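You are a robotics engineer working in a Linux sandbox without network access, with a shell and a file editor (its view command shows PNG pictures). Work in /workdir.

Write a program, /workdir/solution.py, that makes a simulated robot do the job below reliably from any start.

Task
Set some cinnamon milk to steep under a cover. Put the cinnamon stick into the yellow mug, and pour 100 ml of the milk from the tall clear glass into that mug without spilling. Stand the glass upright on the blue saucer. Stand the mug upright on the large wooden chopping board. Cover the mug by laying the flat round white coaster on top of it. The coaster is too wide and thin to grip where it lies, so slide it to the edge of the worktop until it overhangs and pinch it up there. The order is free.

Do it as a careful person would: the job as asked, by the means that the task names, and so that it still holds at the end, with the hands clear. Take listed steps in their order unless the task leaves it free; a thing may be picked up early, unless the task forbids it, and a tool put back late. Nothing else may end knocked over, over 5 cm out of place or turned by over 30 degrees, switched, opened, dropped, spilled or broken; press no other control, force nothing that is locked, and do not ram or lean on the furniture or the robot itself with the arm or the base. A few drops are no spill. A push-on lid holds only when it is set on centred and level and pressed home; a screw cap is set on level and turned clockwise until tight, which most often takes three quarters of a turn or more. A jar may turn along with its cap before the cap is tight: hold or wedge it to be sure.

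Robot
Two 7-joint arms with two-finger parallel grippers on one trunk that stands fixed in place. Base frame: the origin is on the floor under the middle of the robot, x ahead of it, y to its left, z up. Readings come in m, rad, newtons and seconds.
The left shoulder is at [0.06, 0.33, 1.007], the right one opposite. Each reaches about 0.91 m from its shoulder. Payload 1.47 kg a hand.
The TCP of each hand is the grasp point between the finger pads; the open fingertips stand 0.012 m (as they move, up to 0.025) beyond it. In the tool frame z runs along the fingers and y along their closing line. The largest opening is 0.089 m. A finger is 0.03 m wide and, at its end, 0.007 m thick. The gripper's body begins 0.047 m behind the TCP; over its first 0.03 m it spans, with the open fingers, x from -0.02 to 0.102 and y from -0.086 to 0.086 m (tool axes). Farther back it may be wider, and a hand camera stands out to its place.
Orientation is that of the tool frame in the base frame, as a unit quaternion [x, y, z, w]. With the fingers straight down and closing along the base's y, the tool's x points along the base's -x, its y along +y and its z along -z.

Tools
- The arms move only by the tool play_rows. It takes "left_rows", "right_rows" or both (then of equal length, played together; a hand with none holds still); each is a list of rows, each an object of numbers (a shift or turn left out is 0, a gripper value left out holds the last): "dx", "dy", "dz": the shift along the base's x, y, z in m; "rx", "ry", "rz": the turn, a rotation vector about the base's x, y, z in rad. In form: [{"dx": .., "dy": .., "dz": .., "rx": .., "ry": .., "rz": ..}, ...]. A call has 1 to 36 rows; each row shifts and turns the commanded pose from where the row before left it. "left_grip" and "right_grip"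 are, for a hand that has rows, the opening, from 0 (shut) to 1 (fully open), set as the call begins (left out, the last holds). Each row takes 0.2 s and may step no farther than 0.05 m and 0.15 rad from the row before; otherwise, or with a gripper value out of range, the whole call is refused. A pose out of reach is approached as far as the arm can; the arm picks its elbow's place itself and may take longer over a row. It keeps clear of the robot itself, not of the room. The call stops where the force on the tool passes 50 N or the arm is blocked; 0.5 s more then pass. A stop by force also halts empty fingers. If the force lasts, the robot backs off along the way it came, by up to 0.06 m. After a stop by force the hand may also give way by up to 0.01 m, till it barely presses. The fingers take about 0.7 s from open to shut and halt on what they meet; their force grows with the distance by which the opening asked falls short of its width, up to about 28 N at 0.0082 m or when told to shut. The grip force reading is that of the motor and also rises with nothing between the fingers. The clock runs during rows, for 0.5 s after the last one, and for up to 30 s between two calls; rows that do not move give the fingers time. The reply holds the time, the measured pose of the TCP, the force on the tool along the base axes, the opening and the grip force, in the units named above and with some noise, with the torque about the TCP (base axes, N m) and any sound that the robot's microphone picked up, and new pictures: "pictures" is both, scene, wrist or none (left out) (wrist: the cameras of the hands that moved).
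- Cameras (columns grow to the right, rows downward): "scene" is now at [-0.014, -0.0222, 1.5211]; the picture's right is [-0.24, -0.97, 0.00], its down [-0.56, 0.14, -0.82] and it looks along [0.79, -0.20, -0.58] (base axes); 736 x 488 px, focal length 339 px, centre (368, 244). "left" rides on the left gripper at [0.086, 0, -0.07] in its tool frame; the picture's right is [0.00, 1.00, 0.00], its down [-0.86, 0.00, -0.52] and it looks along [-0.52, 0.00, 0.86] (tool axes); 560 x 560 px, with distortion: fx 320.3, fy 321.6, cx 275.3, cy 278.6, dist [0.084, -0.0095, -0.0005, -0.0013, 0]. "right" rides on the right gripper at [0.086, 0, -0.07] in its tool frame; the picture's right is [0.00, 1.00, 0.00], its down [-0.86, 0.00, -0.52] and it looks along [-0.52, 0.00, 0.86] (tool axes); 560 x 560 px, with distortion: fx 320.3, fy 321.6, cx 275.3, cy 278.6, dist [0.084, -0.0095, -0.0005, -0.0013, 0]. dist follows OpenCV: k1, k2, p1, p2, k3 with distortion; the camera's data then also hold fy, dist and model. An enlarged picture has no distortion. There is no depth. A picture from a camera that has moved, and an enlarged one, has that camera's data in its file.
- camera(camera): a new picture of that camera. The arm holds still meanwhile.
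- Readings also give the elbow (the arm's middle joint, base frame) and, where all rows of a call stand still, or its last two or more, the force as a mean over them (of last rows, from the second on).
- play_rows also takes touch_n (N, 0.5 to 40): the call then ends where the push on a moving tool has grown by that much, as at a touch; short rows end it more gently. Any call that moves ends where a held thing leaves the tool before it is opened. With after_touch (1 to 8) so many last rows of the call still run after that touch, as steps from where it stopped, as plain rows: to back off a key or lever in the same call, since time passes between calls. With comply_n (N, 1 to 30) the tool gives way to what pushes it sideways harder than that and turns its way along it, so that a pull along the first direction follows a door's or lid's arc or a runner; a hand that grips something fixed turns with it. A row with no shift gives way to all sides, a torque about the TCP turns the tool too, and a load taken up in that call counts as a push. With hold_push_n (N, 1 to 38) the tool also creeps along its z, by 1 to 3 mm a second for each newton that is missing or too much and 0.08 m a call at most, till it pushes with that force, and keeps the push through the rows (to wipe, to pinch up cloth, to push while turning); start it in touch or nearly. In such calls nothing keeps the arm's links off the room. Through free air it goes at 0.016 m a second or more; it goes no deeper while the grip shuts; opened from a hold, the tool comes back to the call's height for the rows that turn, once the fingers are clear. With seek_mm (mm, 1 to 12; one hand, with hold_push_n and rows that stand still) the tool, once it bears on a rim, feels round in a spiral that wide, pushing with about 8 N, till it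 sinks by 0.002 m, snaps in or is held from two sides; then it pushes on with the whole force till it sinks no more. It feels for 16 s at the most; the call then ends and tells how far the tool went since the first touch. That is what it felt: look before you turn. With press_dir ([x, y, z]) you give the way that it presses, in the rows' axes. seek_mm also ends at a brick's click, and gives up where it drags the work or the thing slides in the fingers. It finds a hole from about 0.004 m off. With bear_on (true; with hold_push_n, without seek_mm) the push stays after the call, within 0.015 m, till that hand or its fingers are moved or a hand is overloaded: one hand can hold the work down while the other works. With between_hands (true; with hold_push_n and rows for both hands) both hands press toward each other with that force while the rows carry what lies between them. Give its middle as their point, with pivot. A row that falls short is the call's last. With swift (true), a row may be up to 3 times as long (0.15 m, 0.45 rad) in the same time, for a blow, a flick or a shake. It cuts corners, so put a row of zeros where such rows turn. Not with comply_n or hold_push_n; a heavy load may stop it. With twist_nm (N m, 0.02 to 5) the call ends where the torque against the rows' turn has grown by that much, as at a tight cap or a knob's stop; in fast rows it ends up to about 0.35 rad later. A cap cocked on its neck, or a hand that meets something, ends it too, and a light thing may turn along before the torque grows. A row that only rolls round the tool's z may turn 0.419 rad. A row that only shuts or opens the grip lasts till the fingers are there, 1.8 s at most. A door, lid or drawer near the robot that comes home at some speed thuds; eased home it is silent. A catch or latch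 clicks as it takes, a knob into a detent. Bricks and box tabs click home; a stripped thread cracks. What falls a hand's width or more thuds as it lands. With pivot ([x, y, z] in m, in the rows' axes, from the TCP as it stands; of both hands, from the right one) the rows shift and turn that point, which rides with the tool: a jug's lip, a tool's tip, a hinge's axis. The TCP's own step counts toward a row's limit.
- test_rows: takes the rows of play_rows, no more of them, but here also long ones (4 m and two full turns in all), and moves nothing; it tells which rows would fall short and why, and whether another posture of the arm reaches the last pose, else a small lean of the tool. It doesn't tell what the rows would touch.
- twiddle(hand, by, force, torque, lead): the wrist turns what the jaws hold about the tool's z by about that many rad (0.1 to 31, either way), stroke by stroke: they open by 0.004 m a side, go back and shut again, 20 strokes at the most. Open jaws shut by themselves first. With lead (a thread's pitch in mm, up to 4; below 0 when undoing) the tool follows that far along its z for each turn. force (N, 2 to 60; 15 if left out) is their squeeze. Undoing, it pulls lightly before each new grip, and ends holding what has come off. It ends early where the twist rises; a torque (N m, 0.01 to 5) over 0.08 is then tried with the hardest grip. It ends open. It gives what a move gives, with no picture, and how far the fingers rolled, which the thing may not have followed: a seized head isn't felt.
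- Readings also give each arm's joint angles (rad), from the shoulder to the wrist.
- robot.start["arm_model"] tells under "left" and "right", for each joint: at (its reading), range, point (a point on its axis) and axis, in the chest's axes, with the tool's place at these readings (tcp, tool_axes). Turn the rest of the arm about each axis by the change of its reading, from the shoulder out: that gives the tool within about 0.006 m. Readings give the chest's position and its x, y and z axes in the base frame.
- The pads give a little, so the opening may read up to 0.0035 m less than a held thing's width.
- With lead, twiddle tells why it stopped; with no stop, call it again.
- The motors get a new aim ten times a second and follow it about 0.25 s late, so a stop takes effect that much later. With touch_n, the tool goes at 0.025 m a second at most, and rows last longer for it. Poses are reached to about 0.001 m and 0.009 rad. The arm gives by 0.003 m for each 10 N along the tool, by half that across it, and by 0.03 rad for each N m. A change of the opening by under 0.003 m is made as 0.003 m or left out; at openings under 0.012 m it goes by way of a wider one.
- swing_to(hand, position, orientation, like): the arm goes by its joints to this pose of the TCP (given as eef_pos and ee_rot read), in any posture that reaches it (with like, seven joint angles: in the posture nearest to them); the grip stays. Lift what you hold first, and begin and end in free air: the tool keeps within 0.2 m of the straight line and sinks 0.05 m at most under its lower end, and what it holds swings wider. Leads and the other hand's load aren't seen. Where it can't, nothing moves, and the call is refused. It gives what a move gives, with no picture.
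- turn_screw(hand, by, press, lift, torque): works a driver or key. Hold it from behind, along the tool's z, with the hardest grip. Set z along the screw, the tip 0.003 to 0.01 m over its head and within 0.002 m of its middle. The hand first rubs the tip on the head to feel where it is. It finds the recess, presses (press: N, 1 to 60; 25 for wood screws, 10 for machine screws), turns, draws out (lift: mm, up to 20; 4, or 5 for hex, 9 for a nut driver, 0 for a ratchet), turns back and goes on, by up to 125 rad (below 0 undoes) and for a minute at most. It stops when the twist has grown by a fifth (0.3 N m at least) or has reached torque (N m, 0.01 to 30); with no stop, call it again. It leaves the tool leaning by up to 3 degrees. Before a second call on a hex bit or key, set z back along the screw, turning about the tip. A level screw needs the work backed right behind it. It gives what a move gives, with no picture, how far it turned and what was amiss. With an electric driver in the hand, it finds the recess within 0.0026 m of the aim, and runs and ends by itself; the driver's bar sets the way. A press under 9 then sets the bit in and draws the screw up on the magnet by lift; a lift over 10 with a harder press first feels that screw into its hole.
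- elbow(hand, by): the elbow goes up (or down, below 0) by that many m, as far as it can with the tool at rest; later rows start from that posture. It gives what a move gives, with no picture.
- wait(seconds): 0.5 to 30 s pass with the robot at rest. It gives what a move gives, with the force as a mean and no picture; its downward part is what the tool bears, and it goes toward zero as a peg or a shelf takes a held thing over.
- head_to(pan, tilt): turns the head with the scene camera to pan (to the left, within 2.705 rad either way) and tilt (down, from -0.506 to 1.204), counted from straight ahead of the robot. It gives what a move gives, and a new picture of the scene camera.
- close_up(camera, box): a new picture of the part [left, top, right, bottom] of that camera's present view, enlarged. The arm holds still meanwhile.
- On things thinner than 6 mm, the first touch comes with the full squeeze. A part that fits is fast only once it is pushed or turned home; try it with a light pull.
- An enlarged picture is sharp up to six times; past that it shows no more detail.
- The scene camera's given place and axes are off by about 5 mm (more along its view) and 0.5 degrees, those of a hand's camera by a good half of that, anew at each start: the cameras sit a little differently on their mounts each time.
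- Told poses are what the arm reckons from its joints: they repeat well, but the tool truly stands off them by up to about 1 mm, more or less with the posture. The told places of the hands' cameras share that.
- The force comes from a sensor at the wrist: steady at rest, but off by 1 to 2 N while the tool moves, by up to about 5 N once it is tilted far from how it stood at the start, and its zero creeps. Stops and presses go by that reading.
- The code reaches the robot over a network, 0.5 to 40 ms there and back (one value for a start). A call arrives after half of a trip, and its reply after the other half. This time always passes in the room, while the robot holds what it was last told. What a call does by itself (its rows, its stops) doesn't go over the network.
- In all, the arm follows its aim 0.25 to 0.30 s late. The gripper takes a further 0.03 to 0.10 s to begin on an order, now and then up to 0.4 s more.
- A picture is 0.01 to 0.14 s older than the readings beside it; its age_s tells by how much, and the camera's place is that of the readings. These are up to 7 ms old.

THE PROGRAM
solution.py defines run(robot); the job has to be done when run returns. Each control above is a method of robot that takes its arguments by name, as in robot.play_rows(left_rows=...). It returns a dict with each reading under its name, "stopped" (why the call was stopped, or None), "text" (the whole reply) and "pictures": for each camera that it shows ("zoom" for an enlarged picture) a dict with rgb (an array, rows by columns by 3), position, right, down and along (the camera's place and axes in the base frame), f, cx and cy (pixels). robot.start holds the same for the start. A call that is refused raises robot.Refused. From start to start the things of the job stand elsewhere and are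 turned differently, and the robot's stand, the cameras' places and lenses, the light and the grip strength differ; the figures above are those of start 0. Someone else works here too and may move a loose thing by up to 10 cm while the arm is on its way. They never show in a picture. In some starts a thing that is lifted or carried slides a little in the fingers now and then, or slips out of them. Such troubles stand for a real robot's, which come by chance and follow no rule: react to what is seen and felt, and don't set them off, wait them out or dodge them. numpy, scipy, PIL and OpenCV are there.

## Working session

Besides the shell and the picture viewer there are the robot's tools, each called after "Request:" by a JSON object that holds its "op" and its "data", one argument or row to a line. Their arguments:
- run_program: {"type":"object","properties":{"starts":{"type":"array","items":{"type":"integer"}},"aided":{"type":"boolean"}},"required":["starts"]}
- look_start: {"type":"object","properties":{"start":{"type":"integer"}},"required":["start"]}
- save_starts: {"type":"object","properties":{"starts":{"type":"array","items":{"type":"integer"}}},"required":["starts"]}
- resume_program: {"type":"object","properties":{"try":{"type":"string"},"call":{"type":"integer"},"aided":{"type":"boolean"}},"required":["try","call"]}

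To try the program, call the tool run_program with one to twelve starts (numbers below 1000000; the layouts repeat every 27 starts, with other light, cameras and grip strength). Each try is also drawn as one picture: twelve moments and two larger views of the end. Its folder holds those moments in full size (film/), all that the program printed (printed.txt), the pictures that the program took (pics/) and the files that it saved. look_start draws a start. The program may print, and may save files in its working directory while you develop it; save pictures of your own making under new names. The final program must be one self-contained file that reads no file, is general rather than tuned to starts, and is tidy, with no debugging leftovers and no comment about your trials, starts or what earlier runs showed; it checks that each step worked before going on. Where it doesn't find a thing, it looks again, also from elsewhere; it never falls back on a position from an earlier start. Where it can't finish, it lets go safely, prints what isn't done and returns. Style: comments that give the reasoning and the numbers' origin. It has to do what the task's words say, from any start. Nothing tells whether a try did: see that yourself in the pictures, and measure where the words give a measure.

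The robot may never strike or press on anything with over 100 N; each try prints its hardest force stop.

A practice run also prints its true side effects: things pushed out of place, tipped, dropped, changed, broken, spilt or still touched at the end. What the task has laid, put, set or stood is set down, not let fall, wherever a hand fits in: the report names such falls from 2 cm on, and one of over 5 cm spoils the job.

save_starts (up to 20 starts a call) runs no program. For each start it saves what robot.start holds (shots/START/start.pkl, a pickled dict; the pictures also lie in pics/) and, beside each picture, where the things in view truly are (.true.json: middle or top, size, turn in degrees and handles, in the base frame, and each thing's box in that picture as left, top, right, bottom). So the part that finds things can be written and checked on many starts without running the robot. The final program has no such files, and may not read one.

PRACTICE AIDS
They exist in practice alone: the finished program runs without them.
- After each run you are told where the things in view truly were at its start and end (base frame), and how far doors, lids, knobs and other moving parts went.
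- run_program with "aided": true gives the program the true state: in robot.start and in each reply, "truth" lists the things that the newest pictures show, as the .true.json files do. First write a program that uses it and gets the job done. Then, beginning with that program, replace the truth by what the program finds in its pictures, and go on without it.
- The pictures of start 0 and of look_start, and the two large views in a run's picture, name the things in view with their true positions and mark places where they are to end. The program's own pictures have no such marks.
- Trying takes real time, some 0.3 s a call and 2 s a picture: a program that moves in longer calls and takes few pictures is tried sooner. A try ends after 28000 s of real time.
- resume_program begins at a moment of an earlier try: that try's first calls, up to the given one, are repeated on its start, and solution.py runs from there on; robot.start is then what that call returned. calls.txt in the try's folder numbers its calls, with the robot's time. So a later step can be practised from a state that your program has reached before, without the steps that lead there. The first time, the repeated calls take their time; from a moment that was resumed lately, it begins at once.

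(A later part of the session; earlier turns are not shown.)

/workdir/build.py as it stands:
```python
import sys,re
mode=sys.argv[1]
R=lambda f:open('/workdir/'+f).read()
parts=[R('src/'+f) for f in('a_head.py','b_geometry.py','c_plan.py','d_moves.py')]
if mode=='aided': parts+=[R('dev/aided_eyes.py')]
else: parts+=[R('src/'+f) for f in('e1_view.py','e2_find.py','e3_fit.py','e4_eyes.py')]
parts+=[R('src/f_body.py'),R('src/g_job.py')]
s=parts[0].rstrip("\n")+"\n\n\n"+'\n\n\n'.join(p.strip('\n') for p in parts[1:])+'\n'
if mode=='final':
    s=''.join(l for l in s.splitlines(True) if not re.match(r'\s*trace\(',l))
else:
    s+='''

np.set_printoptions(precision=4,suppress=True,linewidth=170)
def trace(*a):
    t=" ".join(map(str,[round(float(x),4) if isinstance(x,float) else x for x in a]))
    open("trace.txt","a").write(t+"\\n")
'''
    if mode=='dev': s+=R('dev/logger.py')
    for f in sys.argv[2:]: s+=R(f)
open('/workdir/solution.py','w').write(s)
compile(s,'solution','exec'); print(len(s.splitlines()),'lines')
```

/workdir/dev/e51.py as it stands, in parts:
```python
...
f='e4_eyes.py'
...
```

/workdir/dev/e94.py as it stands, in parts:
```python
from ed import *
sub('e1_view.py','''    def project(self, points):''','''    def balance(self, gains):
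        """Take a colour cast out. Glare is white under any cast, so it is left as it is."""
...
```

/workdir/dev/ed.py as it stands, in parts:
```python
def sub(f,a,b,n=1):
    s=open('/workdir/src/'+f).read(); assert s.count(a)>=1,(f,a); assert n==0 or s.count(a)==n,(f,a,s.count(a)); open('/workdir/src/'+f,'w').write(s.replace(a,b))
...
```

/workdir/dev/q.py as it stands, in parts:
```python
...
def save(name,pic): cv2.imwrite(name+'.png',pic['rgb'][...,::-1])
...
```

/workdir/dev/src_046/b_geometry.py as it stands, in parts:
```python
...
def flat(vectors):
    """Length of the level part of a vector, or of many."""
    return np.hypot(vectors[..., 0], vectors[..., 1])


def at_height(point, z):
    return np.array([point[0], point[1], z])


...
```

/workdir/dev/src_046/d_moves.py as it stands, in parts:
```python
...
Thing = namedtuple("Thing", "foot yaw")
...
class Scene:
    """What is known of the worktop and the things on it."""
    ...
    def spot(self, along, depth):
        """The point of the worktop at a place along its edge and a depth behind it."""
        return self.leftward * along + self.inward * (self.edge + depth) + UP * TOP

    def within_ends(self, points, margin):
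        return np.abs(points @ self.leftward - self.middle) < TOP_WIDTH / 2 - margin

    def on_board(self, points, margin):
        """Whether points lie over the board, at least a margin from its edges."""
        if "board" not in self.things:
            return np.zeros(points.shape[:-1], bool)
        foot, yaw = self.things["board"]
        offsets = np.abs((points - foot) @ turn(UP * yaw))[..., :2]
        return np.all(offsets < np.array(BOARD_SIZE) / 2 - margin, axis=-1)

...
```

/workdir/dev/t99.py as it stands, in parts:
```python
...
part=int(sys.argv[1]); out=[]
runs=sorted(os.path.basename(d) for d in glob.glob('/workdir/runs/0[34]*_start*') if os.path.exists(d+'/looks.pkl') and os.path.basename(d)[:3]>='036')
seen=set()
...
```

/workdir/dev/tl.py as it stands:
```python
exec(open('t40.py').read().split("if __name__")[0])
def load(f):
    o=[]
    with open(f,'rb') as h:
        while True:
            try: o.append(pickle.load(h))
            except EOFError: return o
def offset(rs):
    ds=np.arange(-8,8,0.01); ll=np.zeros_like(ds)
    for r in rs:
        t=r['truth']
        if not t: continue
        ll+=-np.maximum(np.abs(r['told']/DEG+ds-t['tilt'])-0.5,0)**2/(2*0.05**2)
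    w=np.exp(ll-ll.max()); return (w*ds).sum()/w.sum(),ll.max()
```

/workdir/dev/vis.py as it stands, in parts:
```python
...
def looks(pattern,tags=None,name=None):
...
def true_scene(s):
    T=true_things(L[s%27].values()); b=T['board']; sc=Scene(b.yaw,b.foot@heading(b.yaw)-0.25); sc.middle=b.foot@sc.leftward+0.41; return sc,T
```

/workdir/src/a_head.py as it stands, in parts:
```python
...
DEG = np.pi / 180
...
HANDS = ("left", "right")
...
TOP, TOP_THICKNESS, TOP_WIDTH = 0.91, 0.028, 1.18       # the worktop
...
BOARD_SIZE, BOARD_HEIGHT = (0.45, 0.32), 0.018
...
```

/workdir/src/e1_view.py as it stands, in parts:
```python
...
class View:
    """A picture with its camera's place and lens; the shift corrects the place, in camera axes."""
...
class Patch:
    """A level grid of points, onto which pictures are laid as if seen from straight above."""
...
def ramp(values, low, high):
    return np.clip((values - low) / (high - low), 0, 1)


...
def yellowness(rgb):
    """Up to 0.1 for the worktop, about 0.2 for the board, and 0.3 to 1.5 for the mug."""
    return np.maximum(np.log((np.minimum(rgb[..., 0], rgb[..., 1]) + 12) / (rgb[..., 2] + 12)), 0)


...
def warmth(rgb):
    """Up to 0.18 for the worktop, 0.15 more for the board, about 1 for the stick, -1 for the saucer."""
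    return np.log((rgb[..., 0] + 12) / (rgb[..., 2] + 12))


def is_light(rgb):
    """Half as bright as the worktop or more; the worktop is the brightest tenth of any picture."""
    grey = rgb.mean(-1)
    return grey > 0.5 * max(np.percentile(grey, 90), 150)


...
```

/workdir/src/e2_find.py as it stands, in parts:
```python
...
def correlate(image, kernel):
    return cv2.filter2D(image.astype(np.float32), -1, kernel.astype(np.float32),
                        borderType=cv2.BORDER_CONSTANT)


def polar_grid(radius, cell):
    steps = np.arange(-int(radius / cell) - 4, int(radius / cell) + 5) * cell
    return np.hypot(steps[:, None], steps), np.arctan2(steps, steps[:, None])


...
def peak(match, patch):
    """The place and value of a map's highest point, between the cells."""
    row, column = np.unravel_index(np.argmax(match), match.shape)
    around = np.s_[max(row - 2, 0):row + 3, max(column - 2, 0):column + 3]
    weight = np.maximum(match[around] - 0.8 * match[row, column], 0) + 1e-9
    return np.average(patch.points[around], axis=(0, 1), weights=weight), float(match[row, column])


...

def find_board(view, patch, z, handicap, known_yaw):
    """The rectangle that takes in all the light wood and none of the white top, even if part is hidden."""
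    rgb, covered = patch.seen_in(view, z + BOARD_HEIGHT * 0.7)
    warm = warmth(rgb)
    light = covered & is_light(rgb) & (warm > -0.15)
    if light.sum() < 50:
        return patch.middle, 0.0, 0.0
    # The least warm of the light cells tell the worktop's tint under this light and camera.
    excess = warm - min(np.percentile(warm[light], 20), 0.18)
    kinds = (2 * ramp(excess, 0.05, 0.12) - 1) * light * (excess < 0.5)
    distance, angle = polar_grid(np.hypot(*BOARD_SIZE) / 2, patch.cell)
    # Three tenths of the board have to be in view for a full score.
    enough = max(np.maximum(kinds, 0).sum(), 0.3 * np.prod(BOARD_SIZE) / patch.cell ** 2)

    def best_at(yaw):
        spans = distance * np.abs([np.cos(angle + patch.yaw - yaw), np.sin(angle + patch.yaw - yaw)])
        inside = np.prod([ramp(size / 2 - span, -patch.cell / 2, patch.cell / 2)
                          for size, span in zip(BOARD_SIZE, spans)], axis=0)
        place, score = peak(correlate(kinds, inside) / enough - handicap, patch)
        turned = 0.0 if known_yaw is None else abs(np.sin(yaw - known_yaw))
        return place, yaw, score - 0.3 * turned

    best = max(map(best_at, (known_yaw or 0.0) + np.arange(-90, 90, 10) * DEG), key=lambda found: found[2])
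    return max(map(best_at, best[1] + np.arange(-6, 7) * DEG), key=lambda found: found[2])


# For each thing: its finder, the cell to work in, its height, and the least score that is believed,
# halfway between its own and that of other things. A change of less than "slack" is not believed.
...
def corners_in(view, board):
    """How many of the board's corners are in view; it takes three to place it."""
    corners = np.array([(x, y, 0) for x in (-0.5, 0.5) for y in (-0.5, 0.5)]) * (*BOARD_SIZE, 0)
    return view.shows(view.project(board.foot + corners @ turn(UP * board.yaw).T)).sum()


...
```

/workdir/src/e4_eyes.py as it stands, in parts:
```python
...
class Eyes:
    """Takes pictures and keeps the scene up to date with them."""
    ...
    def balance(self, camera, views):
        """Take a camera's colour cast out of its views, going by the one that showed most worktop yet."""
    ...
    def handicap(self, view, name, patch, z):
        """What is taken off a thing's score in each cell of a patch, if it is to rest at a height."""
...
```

```bash
cd /workdir/dev; export OMP_NUM_THREADS=1; ls -la /tmp/b?.pkl; cat > tb.py <<'E'
exec(open('vis.py').read())
def samples(part):
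    for d in pickle.load(open('/tmp/b%d.pkl'%part,'rb')):
        d['patch']=Patch(d['mid'],d['yaw'],(0.45,0.6),0.005); d['rgb']=d['rgb'].astype(np.float32); d['B']=Thing(*d['B'])
        sc=Scene(*d['edge'][:2]); sc.middle=d['edge'][2]; sc.things={'board':d['B']}; d['sc']=sc
        v=View.__new__(View); v.__dict__.update(d['cam']); v.clear=np.unpackbits(d['clear']).reshape(560,560).astype(np.float32); d['view']=v
        yield dict(d); d.clear()
E
cat > t100.py <<'E'
exec(open('tb.py').read())
rows=[]
for part in (0,1):
  for d in samples(part):
    if d['held']: continue
    rgb,cov,sc,P=d['rgb'],d['cov'],d['sc'],d['patch'].points
    dep=P@sc.inward-sc.edge
    light=cov&is_light(rgb)&(warmth(rgb)>-0.15)
    on=sc.on_board(P,0.02)&light; off=~sc.on_board(P,-0.02)&light&(dep>0.02)&(dep<0.6)&sc.within_ends(P,0.05)
    q=lambda m,f,ps:np.percentile(f(rgb[m]),ps) if m.sum()>400 else [np.nan]*len(ps)
    rows.append(np.r_[q(on,warmth,(10,50)),q(off,warmth,(20,50,85)),q(on,yellowness,(10,50)),q(off,yellowness,(20,50,85)),d['gain'][0]>0])
rows=np.array(rows); np.save('/tmp/rows.npy',rows)
for i,n in enumerate('on_w10 on_w50 off_w20 off_w50 off_w85 on_y10 on_y50 off_y20 off_y50 off_y85'.split()):
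    print(n,np.isfinite(rows[:,i]).sum(),np.round(np.nanpercentile(rows[:,i],(0.2,1,5,50,95,99,99.8)),3))
E
python t100.py
```

```text
-rw-r--r-- 1 agent agent 379436604 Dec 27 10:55 /tmp/b0.pkl
-rw-r--r-- 1 agent agent 357990543 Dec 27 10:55 /tmp/b1.pkl
on_w10 1809 [0.    0.    0.039 0.223 0.323 0.349 0.369]
on_w50 1809 [0.008 0.088 0.18  0.32  0.41  0.439 0.457]
off_w20 3250 [-0.006  0.     0.     0.062  0.082  0.124  0.167]
off_w50 3250 [0.    0.    0.004 0.078 0.111 0.147 0.188]
off_w85 3250 [0.    0.004 0.056 0.111 0.415 0.53  0.571]
on_y10 1809 [0.    0.    0.023 0.137 0.193 0.212 0.221]
on_y50 1809 [0.006 0.073 0.117 0.19  0.246 0.266 0.272]
off_y20 3250 [0.    0.    0.    0.035 0.05  0.074 0.087]
off_y50 3250 [0.    0.    0.    0.043 0.063 0.085 0.097]
off_y85 3250 [0.    0.    0.031 0.054 0.106 0.132 0.163]
```

```bash
cd /workdir/dev; export OMP_NUM_THREADS=1; cat > t101.py <<'E'
exec(open('tb.py').read())
cv2.setNumThreads(1)
part=int(sys.argv[1]); variants=sys.argv[2:]
def kinds_of(v,rgb,cov):
    warm=warmth(rgb); light=cov&is_light(rgb)&(warm>-0.15)
    if light.sum()<50: return None
    ex=warm-min(np.percentile(warm[light],20),0.18); y=yellowness(rgb); ey=y-min(np.percentile(y[light],20),0.08)
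    if v=='A': return (2*ramp(ex,0.05,0.12)-1)*light*(ex<0.5)
    if v=='B': return (2*np.minimum(ramp(ex,0.05,0.12),ramp(y,0.05,0.10))-1)*light*(ex<0.5)
    if v=='C': return (2*ramp(ey,0.04,0.09)-1)*light*(ex<0.5)
    if v=='D': return (2*ramp(y,0.06,0.12)-1)*light*(warm<0.58)
def find(kinds,patch,handicap,known_yaw):
    distance, angle = polar_grid(np.hypot(*BOARD_SIZE) / 2, patch.cell)
    enough = max(np.maximum(kinds, 0).sum(), 0.3 * np.prod(BOARD_SIZE) / patch.cell ** 2)
    def best_at(yaw):
        spans = distance * np.abs([np.cos(angle + patch.yaw - yaw), np.sin(angle + patch.yaw - yaw)])
        inside = np.prod([ramp(size / 2 - span, -patch.cell / 2, patch.cell / 2) for size, span in zip(BOARD_SIZE, spans)], axis=0)
        place, score = peak(correlate(kinds, inside) / enough - handicap, patch)
        turned = 0.0 if known_yaw is None else abs(np.sin(yaw - known_yaw))
        return place, yaw, score - 0.3 * turned
    best = max(map(best_at, (known_yaw or 0.0) + np.arange(-90, 90, 10) * DEG), key=lambda found: found[2])
    return max(map(best_at, best[1] + np.arange(-6, 7,2) * DEG), key=lambda found: found[2])
out=[]
for d in samples(part):
    if not (d['survey'] or d['held']): continue
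    sc,patch=d['sc'],d['patch']; e=Eyes.__new__(Eyes); e.scene=sc; B=d['B']
    prior=Thing(*d['prior']) if d['prior'] is not None else B
    if flat(prior.foot-B.foot)>0.15: prior=B
    sc.things={'board':prior}; h=e.handicap(d['view'],'board',patch,TOP)
    for v in variants:
        k=kinds_of(v,d['rgb'],d['cov'])
        if k is None: continue
        p,y,s=find(k,patch,h,prior.yaw); T=Thing(at_height(p,TOP),y)
        out.append((v,d['id'],d['held'],s,flat(p-B.foot),abs(np.sin(y-B.yaw)),corners_in(d['view'],T),corners_in(d['view'],B)))
pickle.dump(out,open('/tmp/bo%d.pkl'%part,'wb'))
E
cat > t102.py <<'E'
import pickle,numpy as np,sys
R=[r for p in (0,1) for r in pickle.load(open('/tmp/bo%d.pkl'%p,'rb'))]
for v in sorted({r[0] for r in R}):
    S=[r for r in R if r[0]==v and not r[2]]; A=[r for r in S if r[3]>=0.58 and r[6]>=3]; e=np.array([r[4] for r in A])
    print(v,'survey',len(S),'could',sum(r[7]>=3 for r in S),'accepted',len(A),'err pct',np.round(np.percentile(e,(50,90,99)),4),'>2cm',(e>.02).sum(),'>4cm',(e>.04).sum(),[(r[1],round(r[3],2),round(r[4],3)) for r in A if r[4]>.04][:12])
    S=[r for r in R if r[0]==v and r[2]]; A=[r for r in S if r[3]>=0.5]; e=np.array([r[4] for r in A])
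    print(v,'held',len(S),'accepted',len(A),'err pct',np.round(np.percentile(e,(50,90,99)),4),'>4cm',(e>.04).sum(),[(r[1],round(r[3],2),round(r[4],3)) for r in A if r[4]>.04][:12])
E
time (python t101.py 0 A B C D & python t101.py 1 A B C D; wait); python t102.py
```

```text
A survey 1553 could 400 accepted 344 err pct [0.0049 0.0119 0.0237] >2cm 11 >4cm 2 [('046_214:10', np.float64(0.67), np.float64(0.405)), ('047_222:10', np.float64(0.68), np.float64(0.378))]
A held 121 accepted 91 err pct [0.0098 0.0149 0.0174] >4cm 0 []
B survey 1553 could 400 accepted 397 err pct [0.0043 0.011  0.022 ] >2cm 8 >4cm 0 []
B held 121 accepted 102 err pct [0.0075 0.0117 0.0172] >4cm 0 []
C survey 1553 could 400 accepted 409 err pct [0.004  0.0093 0.0203] >2cm 5 >4cm 0 []
C held 121 accepted 104 err pct [0.0074 0.0125 0.0175] >4cm 0 []
D survey 1553 could 400 accepted 404 err pct [0.0041 0.0106 0.0198] >2cm 4 >4cm 1 [('039_154:11', np.float64(0.64), np.float64(0.418))]
D held 121 accepted 106 err pct [0.0064 0.0117 0.015 ] >4cm 1 [('046_208:25', np.float64(0.99), np.float64(0.062))]
real	4m37.566s
user	8m40.161s
sys	0m0.687s
```

```bash
cd /workdir/dev; export OMP_NUM_THREADS=1; cat > t103.py <<'E'
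import pickle,numpy as np,sys
R=[r for p in (0,1) for r in pickle.load(open('/tmp/bo%d.pkl'%p,'rb'))]
for v in 'ABCD':
    F=sorted([r for r in R if r[0]==v and not r[2] and r[6]>=3 and r[4]>0.04],key=lambda r:-r[3])[:6]
    print(v,[(r[1],round(r[3],2),round(float(r[4]),2)) for r in F])
    T=[r[3] for r in R if r[0]==v and not r[2] and r[7]>=3 and r[4]<0.04]; print('  true pct',np.round(np.percentile(T,(1,5,25,50)),2))
print([r for r in R if r[1]=='046_208:25'])
E
python t103.py
cat > t104.py <<'E'
# the head's board finder, by warmth and by yellowness
exec(open('tl.py').read()); cv2.setNumThreads(1)
src=open('/workdir/src/e2_find.py').read()
old=src[src.index('def find_board'):src.index('# For each thing: its finder')]
new=old.replace('''    kinds = (2 * ramp(excess, 0.05, 0.12) - 1) * light * (excess < 0.5)''','''    y=yellowness(rgb); ey=y-min(np.percentile(y[light],20),0.08)
    kinds = (2 * ramp(ey, 0.04, 0.09) - 1) * light * (excess < 0.5)''').replace('def find_board','def find_board2'); exec(new)
arms=None
part=int(sys.argv[1]); out=[]
runs=sorted(os.path.basename(d) for d in glob.glob('/workdir/runs/04[2-7]_start*') if os.path.exists(d+'/looks.pkl'))
for run in runs[part::2]:
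    rs=[]
    for r in looks(run):
        if r['cam'] in HANDS: break
        rs.append(r)
    rs=[r for r in rs if r['cam']=='scene'][:4]
    st=int(run.split('start')[1]); sc,TT=true_scene(st); e=Eyes.__new__(Eyes); e.scene=sc; e.gains={'scene':(0,np.ones(3))}
    views=[View(r['pic']) for r in rs]; B=TT['board']; sc.things={}; e.balance('scene',views)
    for f in (find_board,find_board2):
        res=[]
        for v in views:
            patch=Patch(sc.spot(sc.middle,0.25),sc.facing,(0.3,TOP_WIDTH/2),0.005)
            res.append(f(v,patch,TOP,e.handicap(v,'board',patch,TOP),None))
        p,y,s=max(res,key=lambda x:x[2]); out.append((f.__name__,run,s,flat(p-B.foot),abs(np.sin(y-B.yaw))))
pickle.dump(out,open('/tmp/bh%d.pkl'%part,'wb'))
E
time (python t104.py 0 & python t104.py 1; wait); python - <<'E'
import pickle,numpy as np
R=[r for p in (0,1) for r in pickle.load(open('/tmp/bh%d.pkl'%p,'rb'))]
for v in ('find_board','find_board2'):
    A=np.array([r[2:] for r in R if r[0]==v]); print(v,len(A)); print(np.round(np.percentile(A,(0,5,50,95,100),axis=0),3).T)
E
```

```text
A [('047_222:10', np.float64(0.68), 0.38), ('046_214:10', np.float64(0.67), 0.4), ('043_175:27', np.float64(0.52), 0.43), ('044_193:10', np.float64(0.5), 0.39), ('036_125:11', np.float64(0.45), 0.45), ('037_125:11', np.float64(0.44), 0.46)]
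  true pct [0.46 0.5  0.61 0.72]
B [('046_214:10', np.float64(0.44), 0.4), ('045_200:14', np.float64(0.34), 0.4), ('047_200:14', np.float64(0.33), 0.41)]
  true pct [0.54 0.59 0.72 0.8 ]
C [('037_125:11', np.float64(0.47), 0.41), ('045_206:30', np.float64(0.47), 0.08), ('036_125:11', np.float64(0.46), 0.38), ('046_214:10', np.float64(0.22), 0.4)]
  true pct [0.57 0.62 0.73 0.81]
D [('039_154:11', np.float64(0.64), 0.42), ('043_174:56', np.float64(0.4), 0.19), ('042_162:11', np.float64(0.37), 0.83), ('042_165:11', np.float64(0.35), 0.41), ('042_165:59', np.float64(0.1), 0.59), ('047_200:156', np.float64(0.06), 0.5)]
  true pct [0.55 0.63 0.73 0.82]
[('A', '046_208:25', 'mug', np.float64(0.31806066638133007), np.float64(0.06444691194162123), np.float64(0.01745240643728351), np.int64(0), np.int64(0)), ('B', '046_208:25', 'mug', np.float64(0.31806066638133007), np.float64(0.06444691194162123), np.float64(0.01745240643728351), np.int64(0), np.int64(0)), ('C', '046_208:25', 'mug', np.float64(0.4739372258888873), np.float64(0.06324220542492542), np.float64(0.01745240643728351), np.int64(0), np.int64(0)), ('D', '046_208:25', 'mug', np.float64(0.9890209624255751), np.float64(0.06170159529229864), np.float64(0.01745240643728351), np.int64(0), np.int64(0))]
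find_board 72
[[0.608 0.712 0.894 0.966 0.976]
 [0.    0.005 0.011 0.025 0.205]
 [0.    0.    0.017 0.035 0.07 ]]
find_board2 72
[[0.622 0.794 0.92  0.977 0.981]
 [0.    0.005 0.011 0.025 0.24 ]
 [0.    0.    0.017 0.035 0.035]]
real	0m32.413s
user	1m2.410s
sys	0m0.575s
```

```bash
cd /workdir/dev; export OMP_NUM_THREADS=1; cp -r ../src src_047; cat ed.py; cat > e105.py <<'E'
from ed import *
sub('e2_find.py','''    warm = warmth(rgb)
    light = covered & is_light(rgb) & (warm > -0.15)
    if light.sum() < 50:
        return patch.middle, 0.0, 0.0
    # The least warm of the light cells tell the worktop's tint under this light and camera.
    excess = warm - min(np.percentile(warm[light], 20), 0.18)
    kinds = (2 * ramp(excess, 0.05, 0.12) - 1) * light * (excess < 0.5)
''','''    light = covered & is_light(rgb) & (warmth(rgb) > -0.15) & (warmth(rgb) < 0.56)
    if light.sum() < 50:
        return patch.middle, 0.0, 0.0
    # The least yellow of the light cells tell the worktop's tint. Warmth would not do here, since
    # the top is as warm as wood where something red shines on it.
    excess = yellowness(rgb) - min(np.percentile(yellowness(rgb)[light], 20), 0.08)
    kinds = (2 * ramp(excess, 0.04, 0.09) - 1) * light
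''')
sub('e1_view.py','"""Up to 0.18 for the worktop, 0.15 more for the board, about 1 for the stick, -1 for the saucer."""','"""Up to 0.18 for the worktop, 0.2 to 0.45 for the board, about 1 for the stick, -1 for the saucer."""')
E
PYTHONPATH=. python e105.py; python - <<'E'
import pickle,numpy as np
R=[r for p in (0,1) for r in pickle.load(open('/tmp/bh%d.pkl'%p,'rb'))]
print([r for r in R if r[3]>0.035])
E
```

```text
def sub(f,a,b,n=1):
    s=open('/workdir/src/'+f).read(); assert s.count(a)>=1,(f,a); assert n==0 or s.count(a)==n,(f,a,s.count(a)); open('/workdir/src/'+f,'w').write(s.replace(a,b))
def between(f,a,b,new):
    s=open('/workdir/src/'+f).read(); i=s.index(a); j=s.index(b,i) if b else len(s); open('/workdir/src/'+f,'w').write(s[:i]+new+s[j:])
[('find_board', '047_start222', 0.6529482007026672, np.float64(0.18569071617072275), np.float64(0.05233595624294379)), ('find_board', '044_start195', 0.8252426385879517, np.float64(0.20513568658316275), np.float64(0.06975647374412529)), ('find_board2', '044_start195', 0.7497236463758681, np.float64(0.2396287775695297), np.float64(0.03489949670250102))]
```

```bash
cd /workdir; python build.py dev
```

```text
2484 lines
```

Request:
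{"op": "run_program", "data": {
  "starts": [222,214,228,229,230,231,232,233,234,235,236,237],
  "aided": true
}}

```text
start 222: the program ran to its end; ended at 357 s after 169 calls; force stops 0; side effects: none; picture: runs/048_start222/film.png
truly, at the start (base frame, m): cinnamon stick middle [0.711, -0.286, 0.915], turned -69.0 degrees; yellow mug middle [0.692, -0.409, 0.956], turned -45.0 degrees; tall glass middle [0.814, -0.016, 0.98], turned -87.0 degrees; saucer middle [0.755, -0.172, 0.919], turned -124.0 degrees; large chopping board top [0.446, -0.566, 0.928], turned -45.0 degrees; coaster middle [0.568, -0.231, 0.913], turned -56.0 degrees
truly, at the end (base frame, m): yellow mug middle [0.487, -0.625, 0.974], turned -86.0 degrees; tall glass middle [0.752, -0.171, 0.986], turned -111.0 degrees; saucer middle [0.755, -0.172, 0.919], turned -124.0 degrees; large chopping board top [0.446, -0.566, 0.928], turned -45.0 degrees; coaster middle [0.49, -0.6, 1.024], turned -89.0 degrees
Done: 105 ml of milk steep under the coaster.

start 214: the program ran to its end; ended at 381 s after 191 calls; force stops 0; side effects: none; picture: runs/048_start214/film.png
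truly, at the start (base frame, m): cinnamon stick middle [0.609, 0.313, 0.915], turned 140.0 degrees; yellow mug middle [0.779, 0.2, 0.956], turned 0.0 degrees; tall glass middle [0.718, 0.375, 0.98], turned -118.0 degrees; saucer middle [0.642, 0.522, 0.919], turned 117.0 degrees; large chopping board top [0.715, -0.085, 0.928], turned 0.0 degrees; coaster middle [0.545, 0.197, 0.913], turned 90.0 degrees
truly, at the end (base frame, m): yellow mug middle [0.638, -0.033, 0.974], turned 0.0 degrees; tall glass middle [0.644, 0.523, 0.986], turned -131.0 degrees; saucer middle [0.642, 0.522, 0.919], turned 117.0 degrees; coaster middle [0.617, -0.032, 1.024], turned 77.0 degrees
truly, parts that move: island top drawer slides from 0 (shut) to 430 (open) mm: 0 at the start, 0 to 0 on the way, 0 at the end; island cupboard door turns from 0 (shut) to 105 (open) degrees: 0 at the start, 0 to 0 on the way, 0 at the end
Done: 95 ml of milk steep under the coaster.

start 228: the program ran to its end; ended at 652 s after 301 calls; force stops 0; side effects: none; picture: runs/048_start228/film.png
truly, at the start (base frame, m): cinnamon stick middle [0.521, 0.458, 0.915], turned 104.0 degrees; yellow mug middle [0.763, 0.338, 0.956], turned 45.0 degrees; tall glass middle [0.465, 0.608, 0.98], turned 101.0 degrees; saucer middle [0.327, 0.476, 0.919], turned -159.0 degrees; large chopping board top [0.919, 0.092, 0.928], turned 45.0 degrees; coaster middle [0.639, 0.168, 0.913], turned 33.0 degrees
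truly, at the end (base frame, m): yellow mug middle [0.826, 0.061, 0.974], turned 44.0 degrees; tall glass middle [0.324, 0.479, 0.986], turned 67.0 degrees; saucer middle [0.328, 0.476, 0.919], turned -159.0 degrees; large chopping board top [0.919, 0.092, 0.928], turned 45.0 degrees; coaster middle [0.809, 0.052, 1.024], turned 1.0 degrees
truly, parts that move: island top drawer slides from 0 (shut) to 430 (open) mm: 0 at the start, 0 to 0 on the way, 0 at the end; island cupboard door turns from 0 (shut) to 105 (open) degrees: 0 at the start, 0 to 0 on the way, 0 at the end
Trouble: the glass has slid in the fingers.
Done: 105 ml of milk steep under the coaster.

start 229: the program ran to its end; ended at 461 s after 235 calls; force stops 0; side effects: none; picture: runs/048_start229/film.png
truly, at the start (base frame, m): cinnamon stick middle [0.681, 0.236, 0.915], turned -73.0 degrees; yellow mug middle [0.779, 0.2, 0.956], turned 0.0 degrees; tall glass middle [0.715, 0.612, 0.98], turned -10.0 degrees; saucer middle [0.536, 0.549, 0.919], turned -63.0 degrees; large chopping board top [0.715, -0.085, 0.928], turned 0.0 degrees; coaster middle [0.56, 0.182, 0.913], turned -74.0 degrees
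truly, at the end (base frame, m): yellow mug middle [0.63, -0.037, 0.974], turned -18.0 degrees; tall glass middle [0.533, 0.55, 0.986], turned -40.0 degrees; saucer middle [0.536, 0.549, 0.919], turned -63.0 degrees; coaster middle [0.61, -0.025, 1.024], turned -98.0 degrees
truly, parts that move: island top drawer slides from 0 (shut) to 430 (open) mm: 0 at the start, 0 to 0 on the way, 0 at the end; island cupboard door turns from 0 (shut) to 105 (open) degrees: 0 at the start, 0 to 0 on the way, 0 at the end
Trouble: the glass has slid in the fingers.
Done: 99 ml of milk steep under the coaster.

start 230: the program ran to its end; ended at 365 s after 180 calls; force stops 0; side effects: none; picture: runs/048_start230/film.png
truly, at the start (base frame, m): cinnamon stick middle [0.551, 0.562, 0.915], turned -6.0 degrees; yellow mug middle [0.779, 0.25, 0.956], turned 0.0 degrees; tall glass middle [0.709, 0.491, 0.98], turned -23.0 degrees; saucer middle [0.601, 0.683, 0.919], turned 17.0 degrees; large chopping board top [0.715, -0.035, 0.928], turned 0.0 degrees; coaster middle [0.62, 0.255, 0.913], turned 164.0 degrees
truly, at the end (base frame, m): yellow mug middle [0.629, 0.001, 0.974], turned -34.0 degrees; tall glass middle [0.6, 0.682, 0.986], turned -26.0 degrees; saucer middle [0.601, 0.683, 0.919], turned 18.0 degrees; large chopping board top [0.715, -0.035, 0.928], turned 0.0 degrees; coaster middle [0.611, 0.012, 1.024], turned 146.0 degrees
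truly, parts that move: island top drawer slides from 0 (shut) to 430 (open) mm: 0 at the start, 0 to 0 on the way, 0 at the end; island cupboard door turns from 0 (shut) to 105 (open) degrees: 0 at the start, 0 to 0 on the way, 0 at the end
Done: 97 ml of milk steep under the coaster.

start 231: the program ran to its end; ended at 347 s after 168 calls; force stops 0; side effects: none; picture: runs/048_start231/film.png
truly, at the start (base frame, m): cinnamon stick middle [0.737, 0.481, 0.915], turned -139.0 degrees; yellow mug middle [0.724, 0.273, 0.956], turned 73.0 degrees; tall glass middle [0.66, 0.592, 0.98], turned -92.0 degrees; saucer middle [0.576, 0.442, 0.919], turned 69.0 degrees; large chopping board top [0.715, -0.035, 0.928], turned 0.0 degrees; coaster middle [0.53, 0.237, 0.913], turned -79.0 degrees
truly, at the end (base frame, m): yellow mug middle [0.625, 0.029, 0.974], turned 39.0 degrees; tall glass middle [0.575, 0.442, 0.986], turned -155.0 degrees; saucer middle [0.576, 0.442, 0.919], turned 69.0 degrees; coaster middle [0.61, 0.019, 1.024], turned -99.0 degrees
truly, parts that move: island top drawer slides from 0 (shut) to 430 (open) mm: 0 at the start, 0 to 0 on the way, 0 at the end; island cupboard door turns from 0 (shut) to 105 (open) degrees: 0 at the start, 0 to 0 on the way, 0 at the end
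Done: 97 ml of milk steep under the coaster.

start 232: the program ran to its end; ended at 579 s after 258 calls; force stops 0; side effects: none; picture: runs/048_start232/film.png
truly, at the start (base frame, m): cinnamon stick middle [0.736, 0.354, 0.915], turned 6.0 degrees; yellow mug middle [0.779, 0.25, 0.956], turned 0.0 degrees; tall glass middle [0.596, 0.473, 0.98], turned 102.0 degrees; saucer middle [0.676, 0.643, 0.919], turned -163.0 degrees; large chopping board top [0.715, -0.035, 0.928], turned 0.0 degrees; coaster middle [0.539, 0.23, 0.913], turned 15.0 degrees
truly, at the end (base frame, m): yellow mug middle [0.628, 0.004, 0.974], turned -47.0 degrees; tall glass middle [0.675, 0.637, 0.986], turned 49.0 degrees; saucer middle [0.676, 0.643, 0.919], turned -163.0 degrees; coaster middle [0.613, 0.018, 1.024], turned -5.0 degrees
truly, parts that move: island top drawer slides from 0 (shut) to 430 (open) mm: 0 at the start, 0 to 0 on the way, 0 at the end; island cupboard door turns from 0 (shut) to 105 (open) degrees: 0 at the start, 0 to 0 on the way, 0 at the end
Done: 102 ml of milk steep under the coaster.

start 233: the program ran to its end; ended at 372 s after 184 calls; force stops 0; side effects: none; picture: runs/048_start233/film.png
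truly, at the start (base frame, m): cinnamon stick middle [0.55, 0.416, 0.915], turned 147.0 degrees; yellow mug middle [0.763, 0.338, 0.956], turned 45.0 degrees; tall glass middle [0.521, 0.665, 0.98], turned 120.0 degrees; saucer middle [0.39, 0.377, 0.919], turned -46.0 degrees; large chopping board top [0.919, 0.092, 0.928], turned 45.0 degrees; coaster middle [0.596, 0.21, 0.913], turned -73.0 degrees
truly, at the end (base frame, m): yellow mug middle [0.832, 0.059, 0.974], turned 1.0 degrees; tall glass middle [0.391, 0.376, 0.986], turned 70.0 degrees; saucer middle [0.39, 0.377, 0.919], turned -46.0 degrees; large chopping board top [0.919, 0.092, 0.928], turned 45.0 degrees; coaster middle [0.812, 0.059, 1.024], turned -105.0 degrees
truly, parts that move: island top drawer slides from 0 (shut) to 430 (open) mm: 0 at the start, 0 to 0 on the way, 0 at the end; island cupboard door turns from 0 (shut) to 105 (open) degrees: 0 at the start, 0 to 0 on the way, 0 at the end
Done: 96 ml of milk steep under the coaster.

start 234: the program ran to its end; ended at 334 s after 163 calls; force stops 0; side effects: none; picture: runs/048_start234/film.png
truly, at the start (base frame, m): cinnamon stick middle [0.724, -0.02, 0.915], turned -152.0 degrees; yellow mug middle [0.73, -0.331, 0.956], turned -81.0 degrees; tall glass middle [0.713, -0.16, 0.98], turned 20.0 degrees; saucer middle [0.56, -0.009, 0.919], turned 117.0 degrees; coaster middle [0.582, -0.274, 0.913], turned 6.0 degrees
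truly, at the end (base frame, m): yellow mug middle [0.644, -0.589, 0.974], turned -114.0 degrees; tall glass middle [0.564, -0.014, 0.986], turned -26.0 degrees; saucer middle [0.56, -0.009, 0.919], turned 117.0 degrees; large chopping board top [0.715, -0.585, 0.928], turned 0.0 degrees; coaster middle [0.653, -0.567, 1.024], turned -16.0 degrees
truly, parts that move: island top drawer slides from 0 (shut) to 430 (open) mm: 0 at the start, 0 to 0 on the way, 0 at the end
Done: 96 ml of milk steep under the coaster.

start 235: the program ran to its end; ended at 374 s after 186 calls; force stops 0; side effects: none; picture: runs/048_start235/film.png
truly, at the start (base frame, m): cinnamon stick middle [0.677, 0.446, 0.915], turned -91.0 degrees; yellow mug middle [0.726, 0.274, 0.956], turned -103.0 degrees; tall glass middle [0.617, 0.465, 0.98], turned -113.0 degrees; saucer middle [0.614, 0.627, 0.919], turned -109.0 degrees; large chopping board top [0.715, -0.035, 0.928], turned 0.0 degrees; coaster middle [0.553, 0.232, 0.913], turned -152.0 degrees
truly, at the end (base frame, m): yellow mug middle [0.575, 0.006, 0.974], turned 175.0 degrees; tall glass middle [0.614, 0.621, 0.986], turned -111.0 degrees; saucer middle [0.614, 0.627, 0.919], turned -109.0 degrees; coaster middle [0.59, 0.009, 1.024], turned 150.0 degrees
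truly, parts that move: island cupboard door turns from 0 (shut) to 105 (open) degrees: 0 at the start, 0 to 0 on the way, 0 at the end
Done: 107 ml of milk steep under the coaster.

start 236: the program ran to its end; ended at 350 s after 162 calls; force stops 0; side effects: none; picture: runs/048_start236/film.png
truly, at the start (base frame, m): cinnamon stick middle [0.56, 0.326, 0.915], turned -172.0 degrees; yellow mug middle [0.779, 0.2, 0.956], turned 0.0 degrees; tall glass middle [0.696, 0.549, 0.98], turned -180.0 degrees; saucer middle [0.555, 0.484, 0.919], turned -51.0 degrees; large chopping board top [0.715, -0.085, 0.928], turned 0.0 degrees; coaster middle [0.613, 0.187, 0.913], turned -144.0 degrees; large chopping board middle [0.715, -0.085, 0.919], turned 0.0 degrees
truly, at the end (base frame, m): yellow mug middle [0.63, -0.04, 0.974], turned -19.0 degrees; tall glass middle [0.553, 0.48, 0.986], turned 119.0 degrees; saucer middle [0.555, 0.484, 0.919], turned -51.0 degrees; coaster middle [0.612, -0.034, 1.024], turned -156.0 degrees
truly, parts that move: island top drawer slides from 0 (shut) to 430 (open) mm: 0 at the start, 0 to 0 on the way, 0 at the end; island cupboard door turns from 0 (shut) to 105 (open) degrees: 0 at the start, 0 to 0 on the way, 0 at the end
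Done: 99 ml of milk steep under the coaster.

start 237: the program ran to its end; ended at 371 s after 173 calls; force stops 0; side effects: none; picture: runs/048_start237/film.png
truly, at the start (base frame, m): cinnamon stick middle [0.535, -0.081, 0.915], turned -32.0 degrees; yellow mug middle [0.779, -0.3, 0.956], turned 0.0 degrees; tall glass middle [0.631, -0.097, 0.98], turned -19.0 degrees; saucer middle [0.701, 0.116, 0.919], turned 94.0 degrees; coaster middle [0.601, -0.281, 0.913], turned -120.0 degrees
truly, at the end (base frame, m): yellow mug middle [0.674, -0.583, 0.974], turned 0.0 degrees; tall glass middle [0.699, 0.112, 0.986], turned -11.0 degrees; saucer middle [0.701, 0.116, 0.919], turned 94.0 degrees; large chopping board top [0.715, -0.585, 0.928], turned 0.0 degrees; coaster middle [0.658, -0.58, 1.024], turned -168.0 degrees
truly, parts that move: island top drawer slides from 0 (shut) to 430 (open) mm: 0 at the start, 0 to 0 on the way, 0 at the end
Done: 98 ml of milk steep under the coaster.
```

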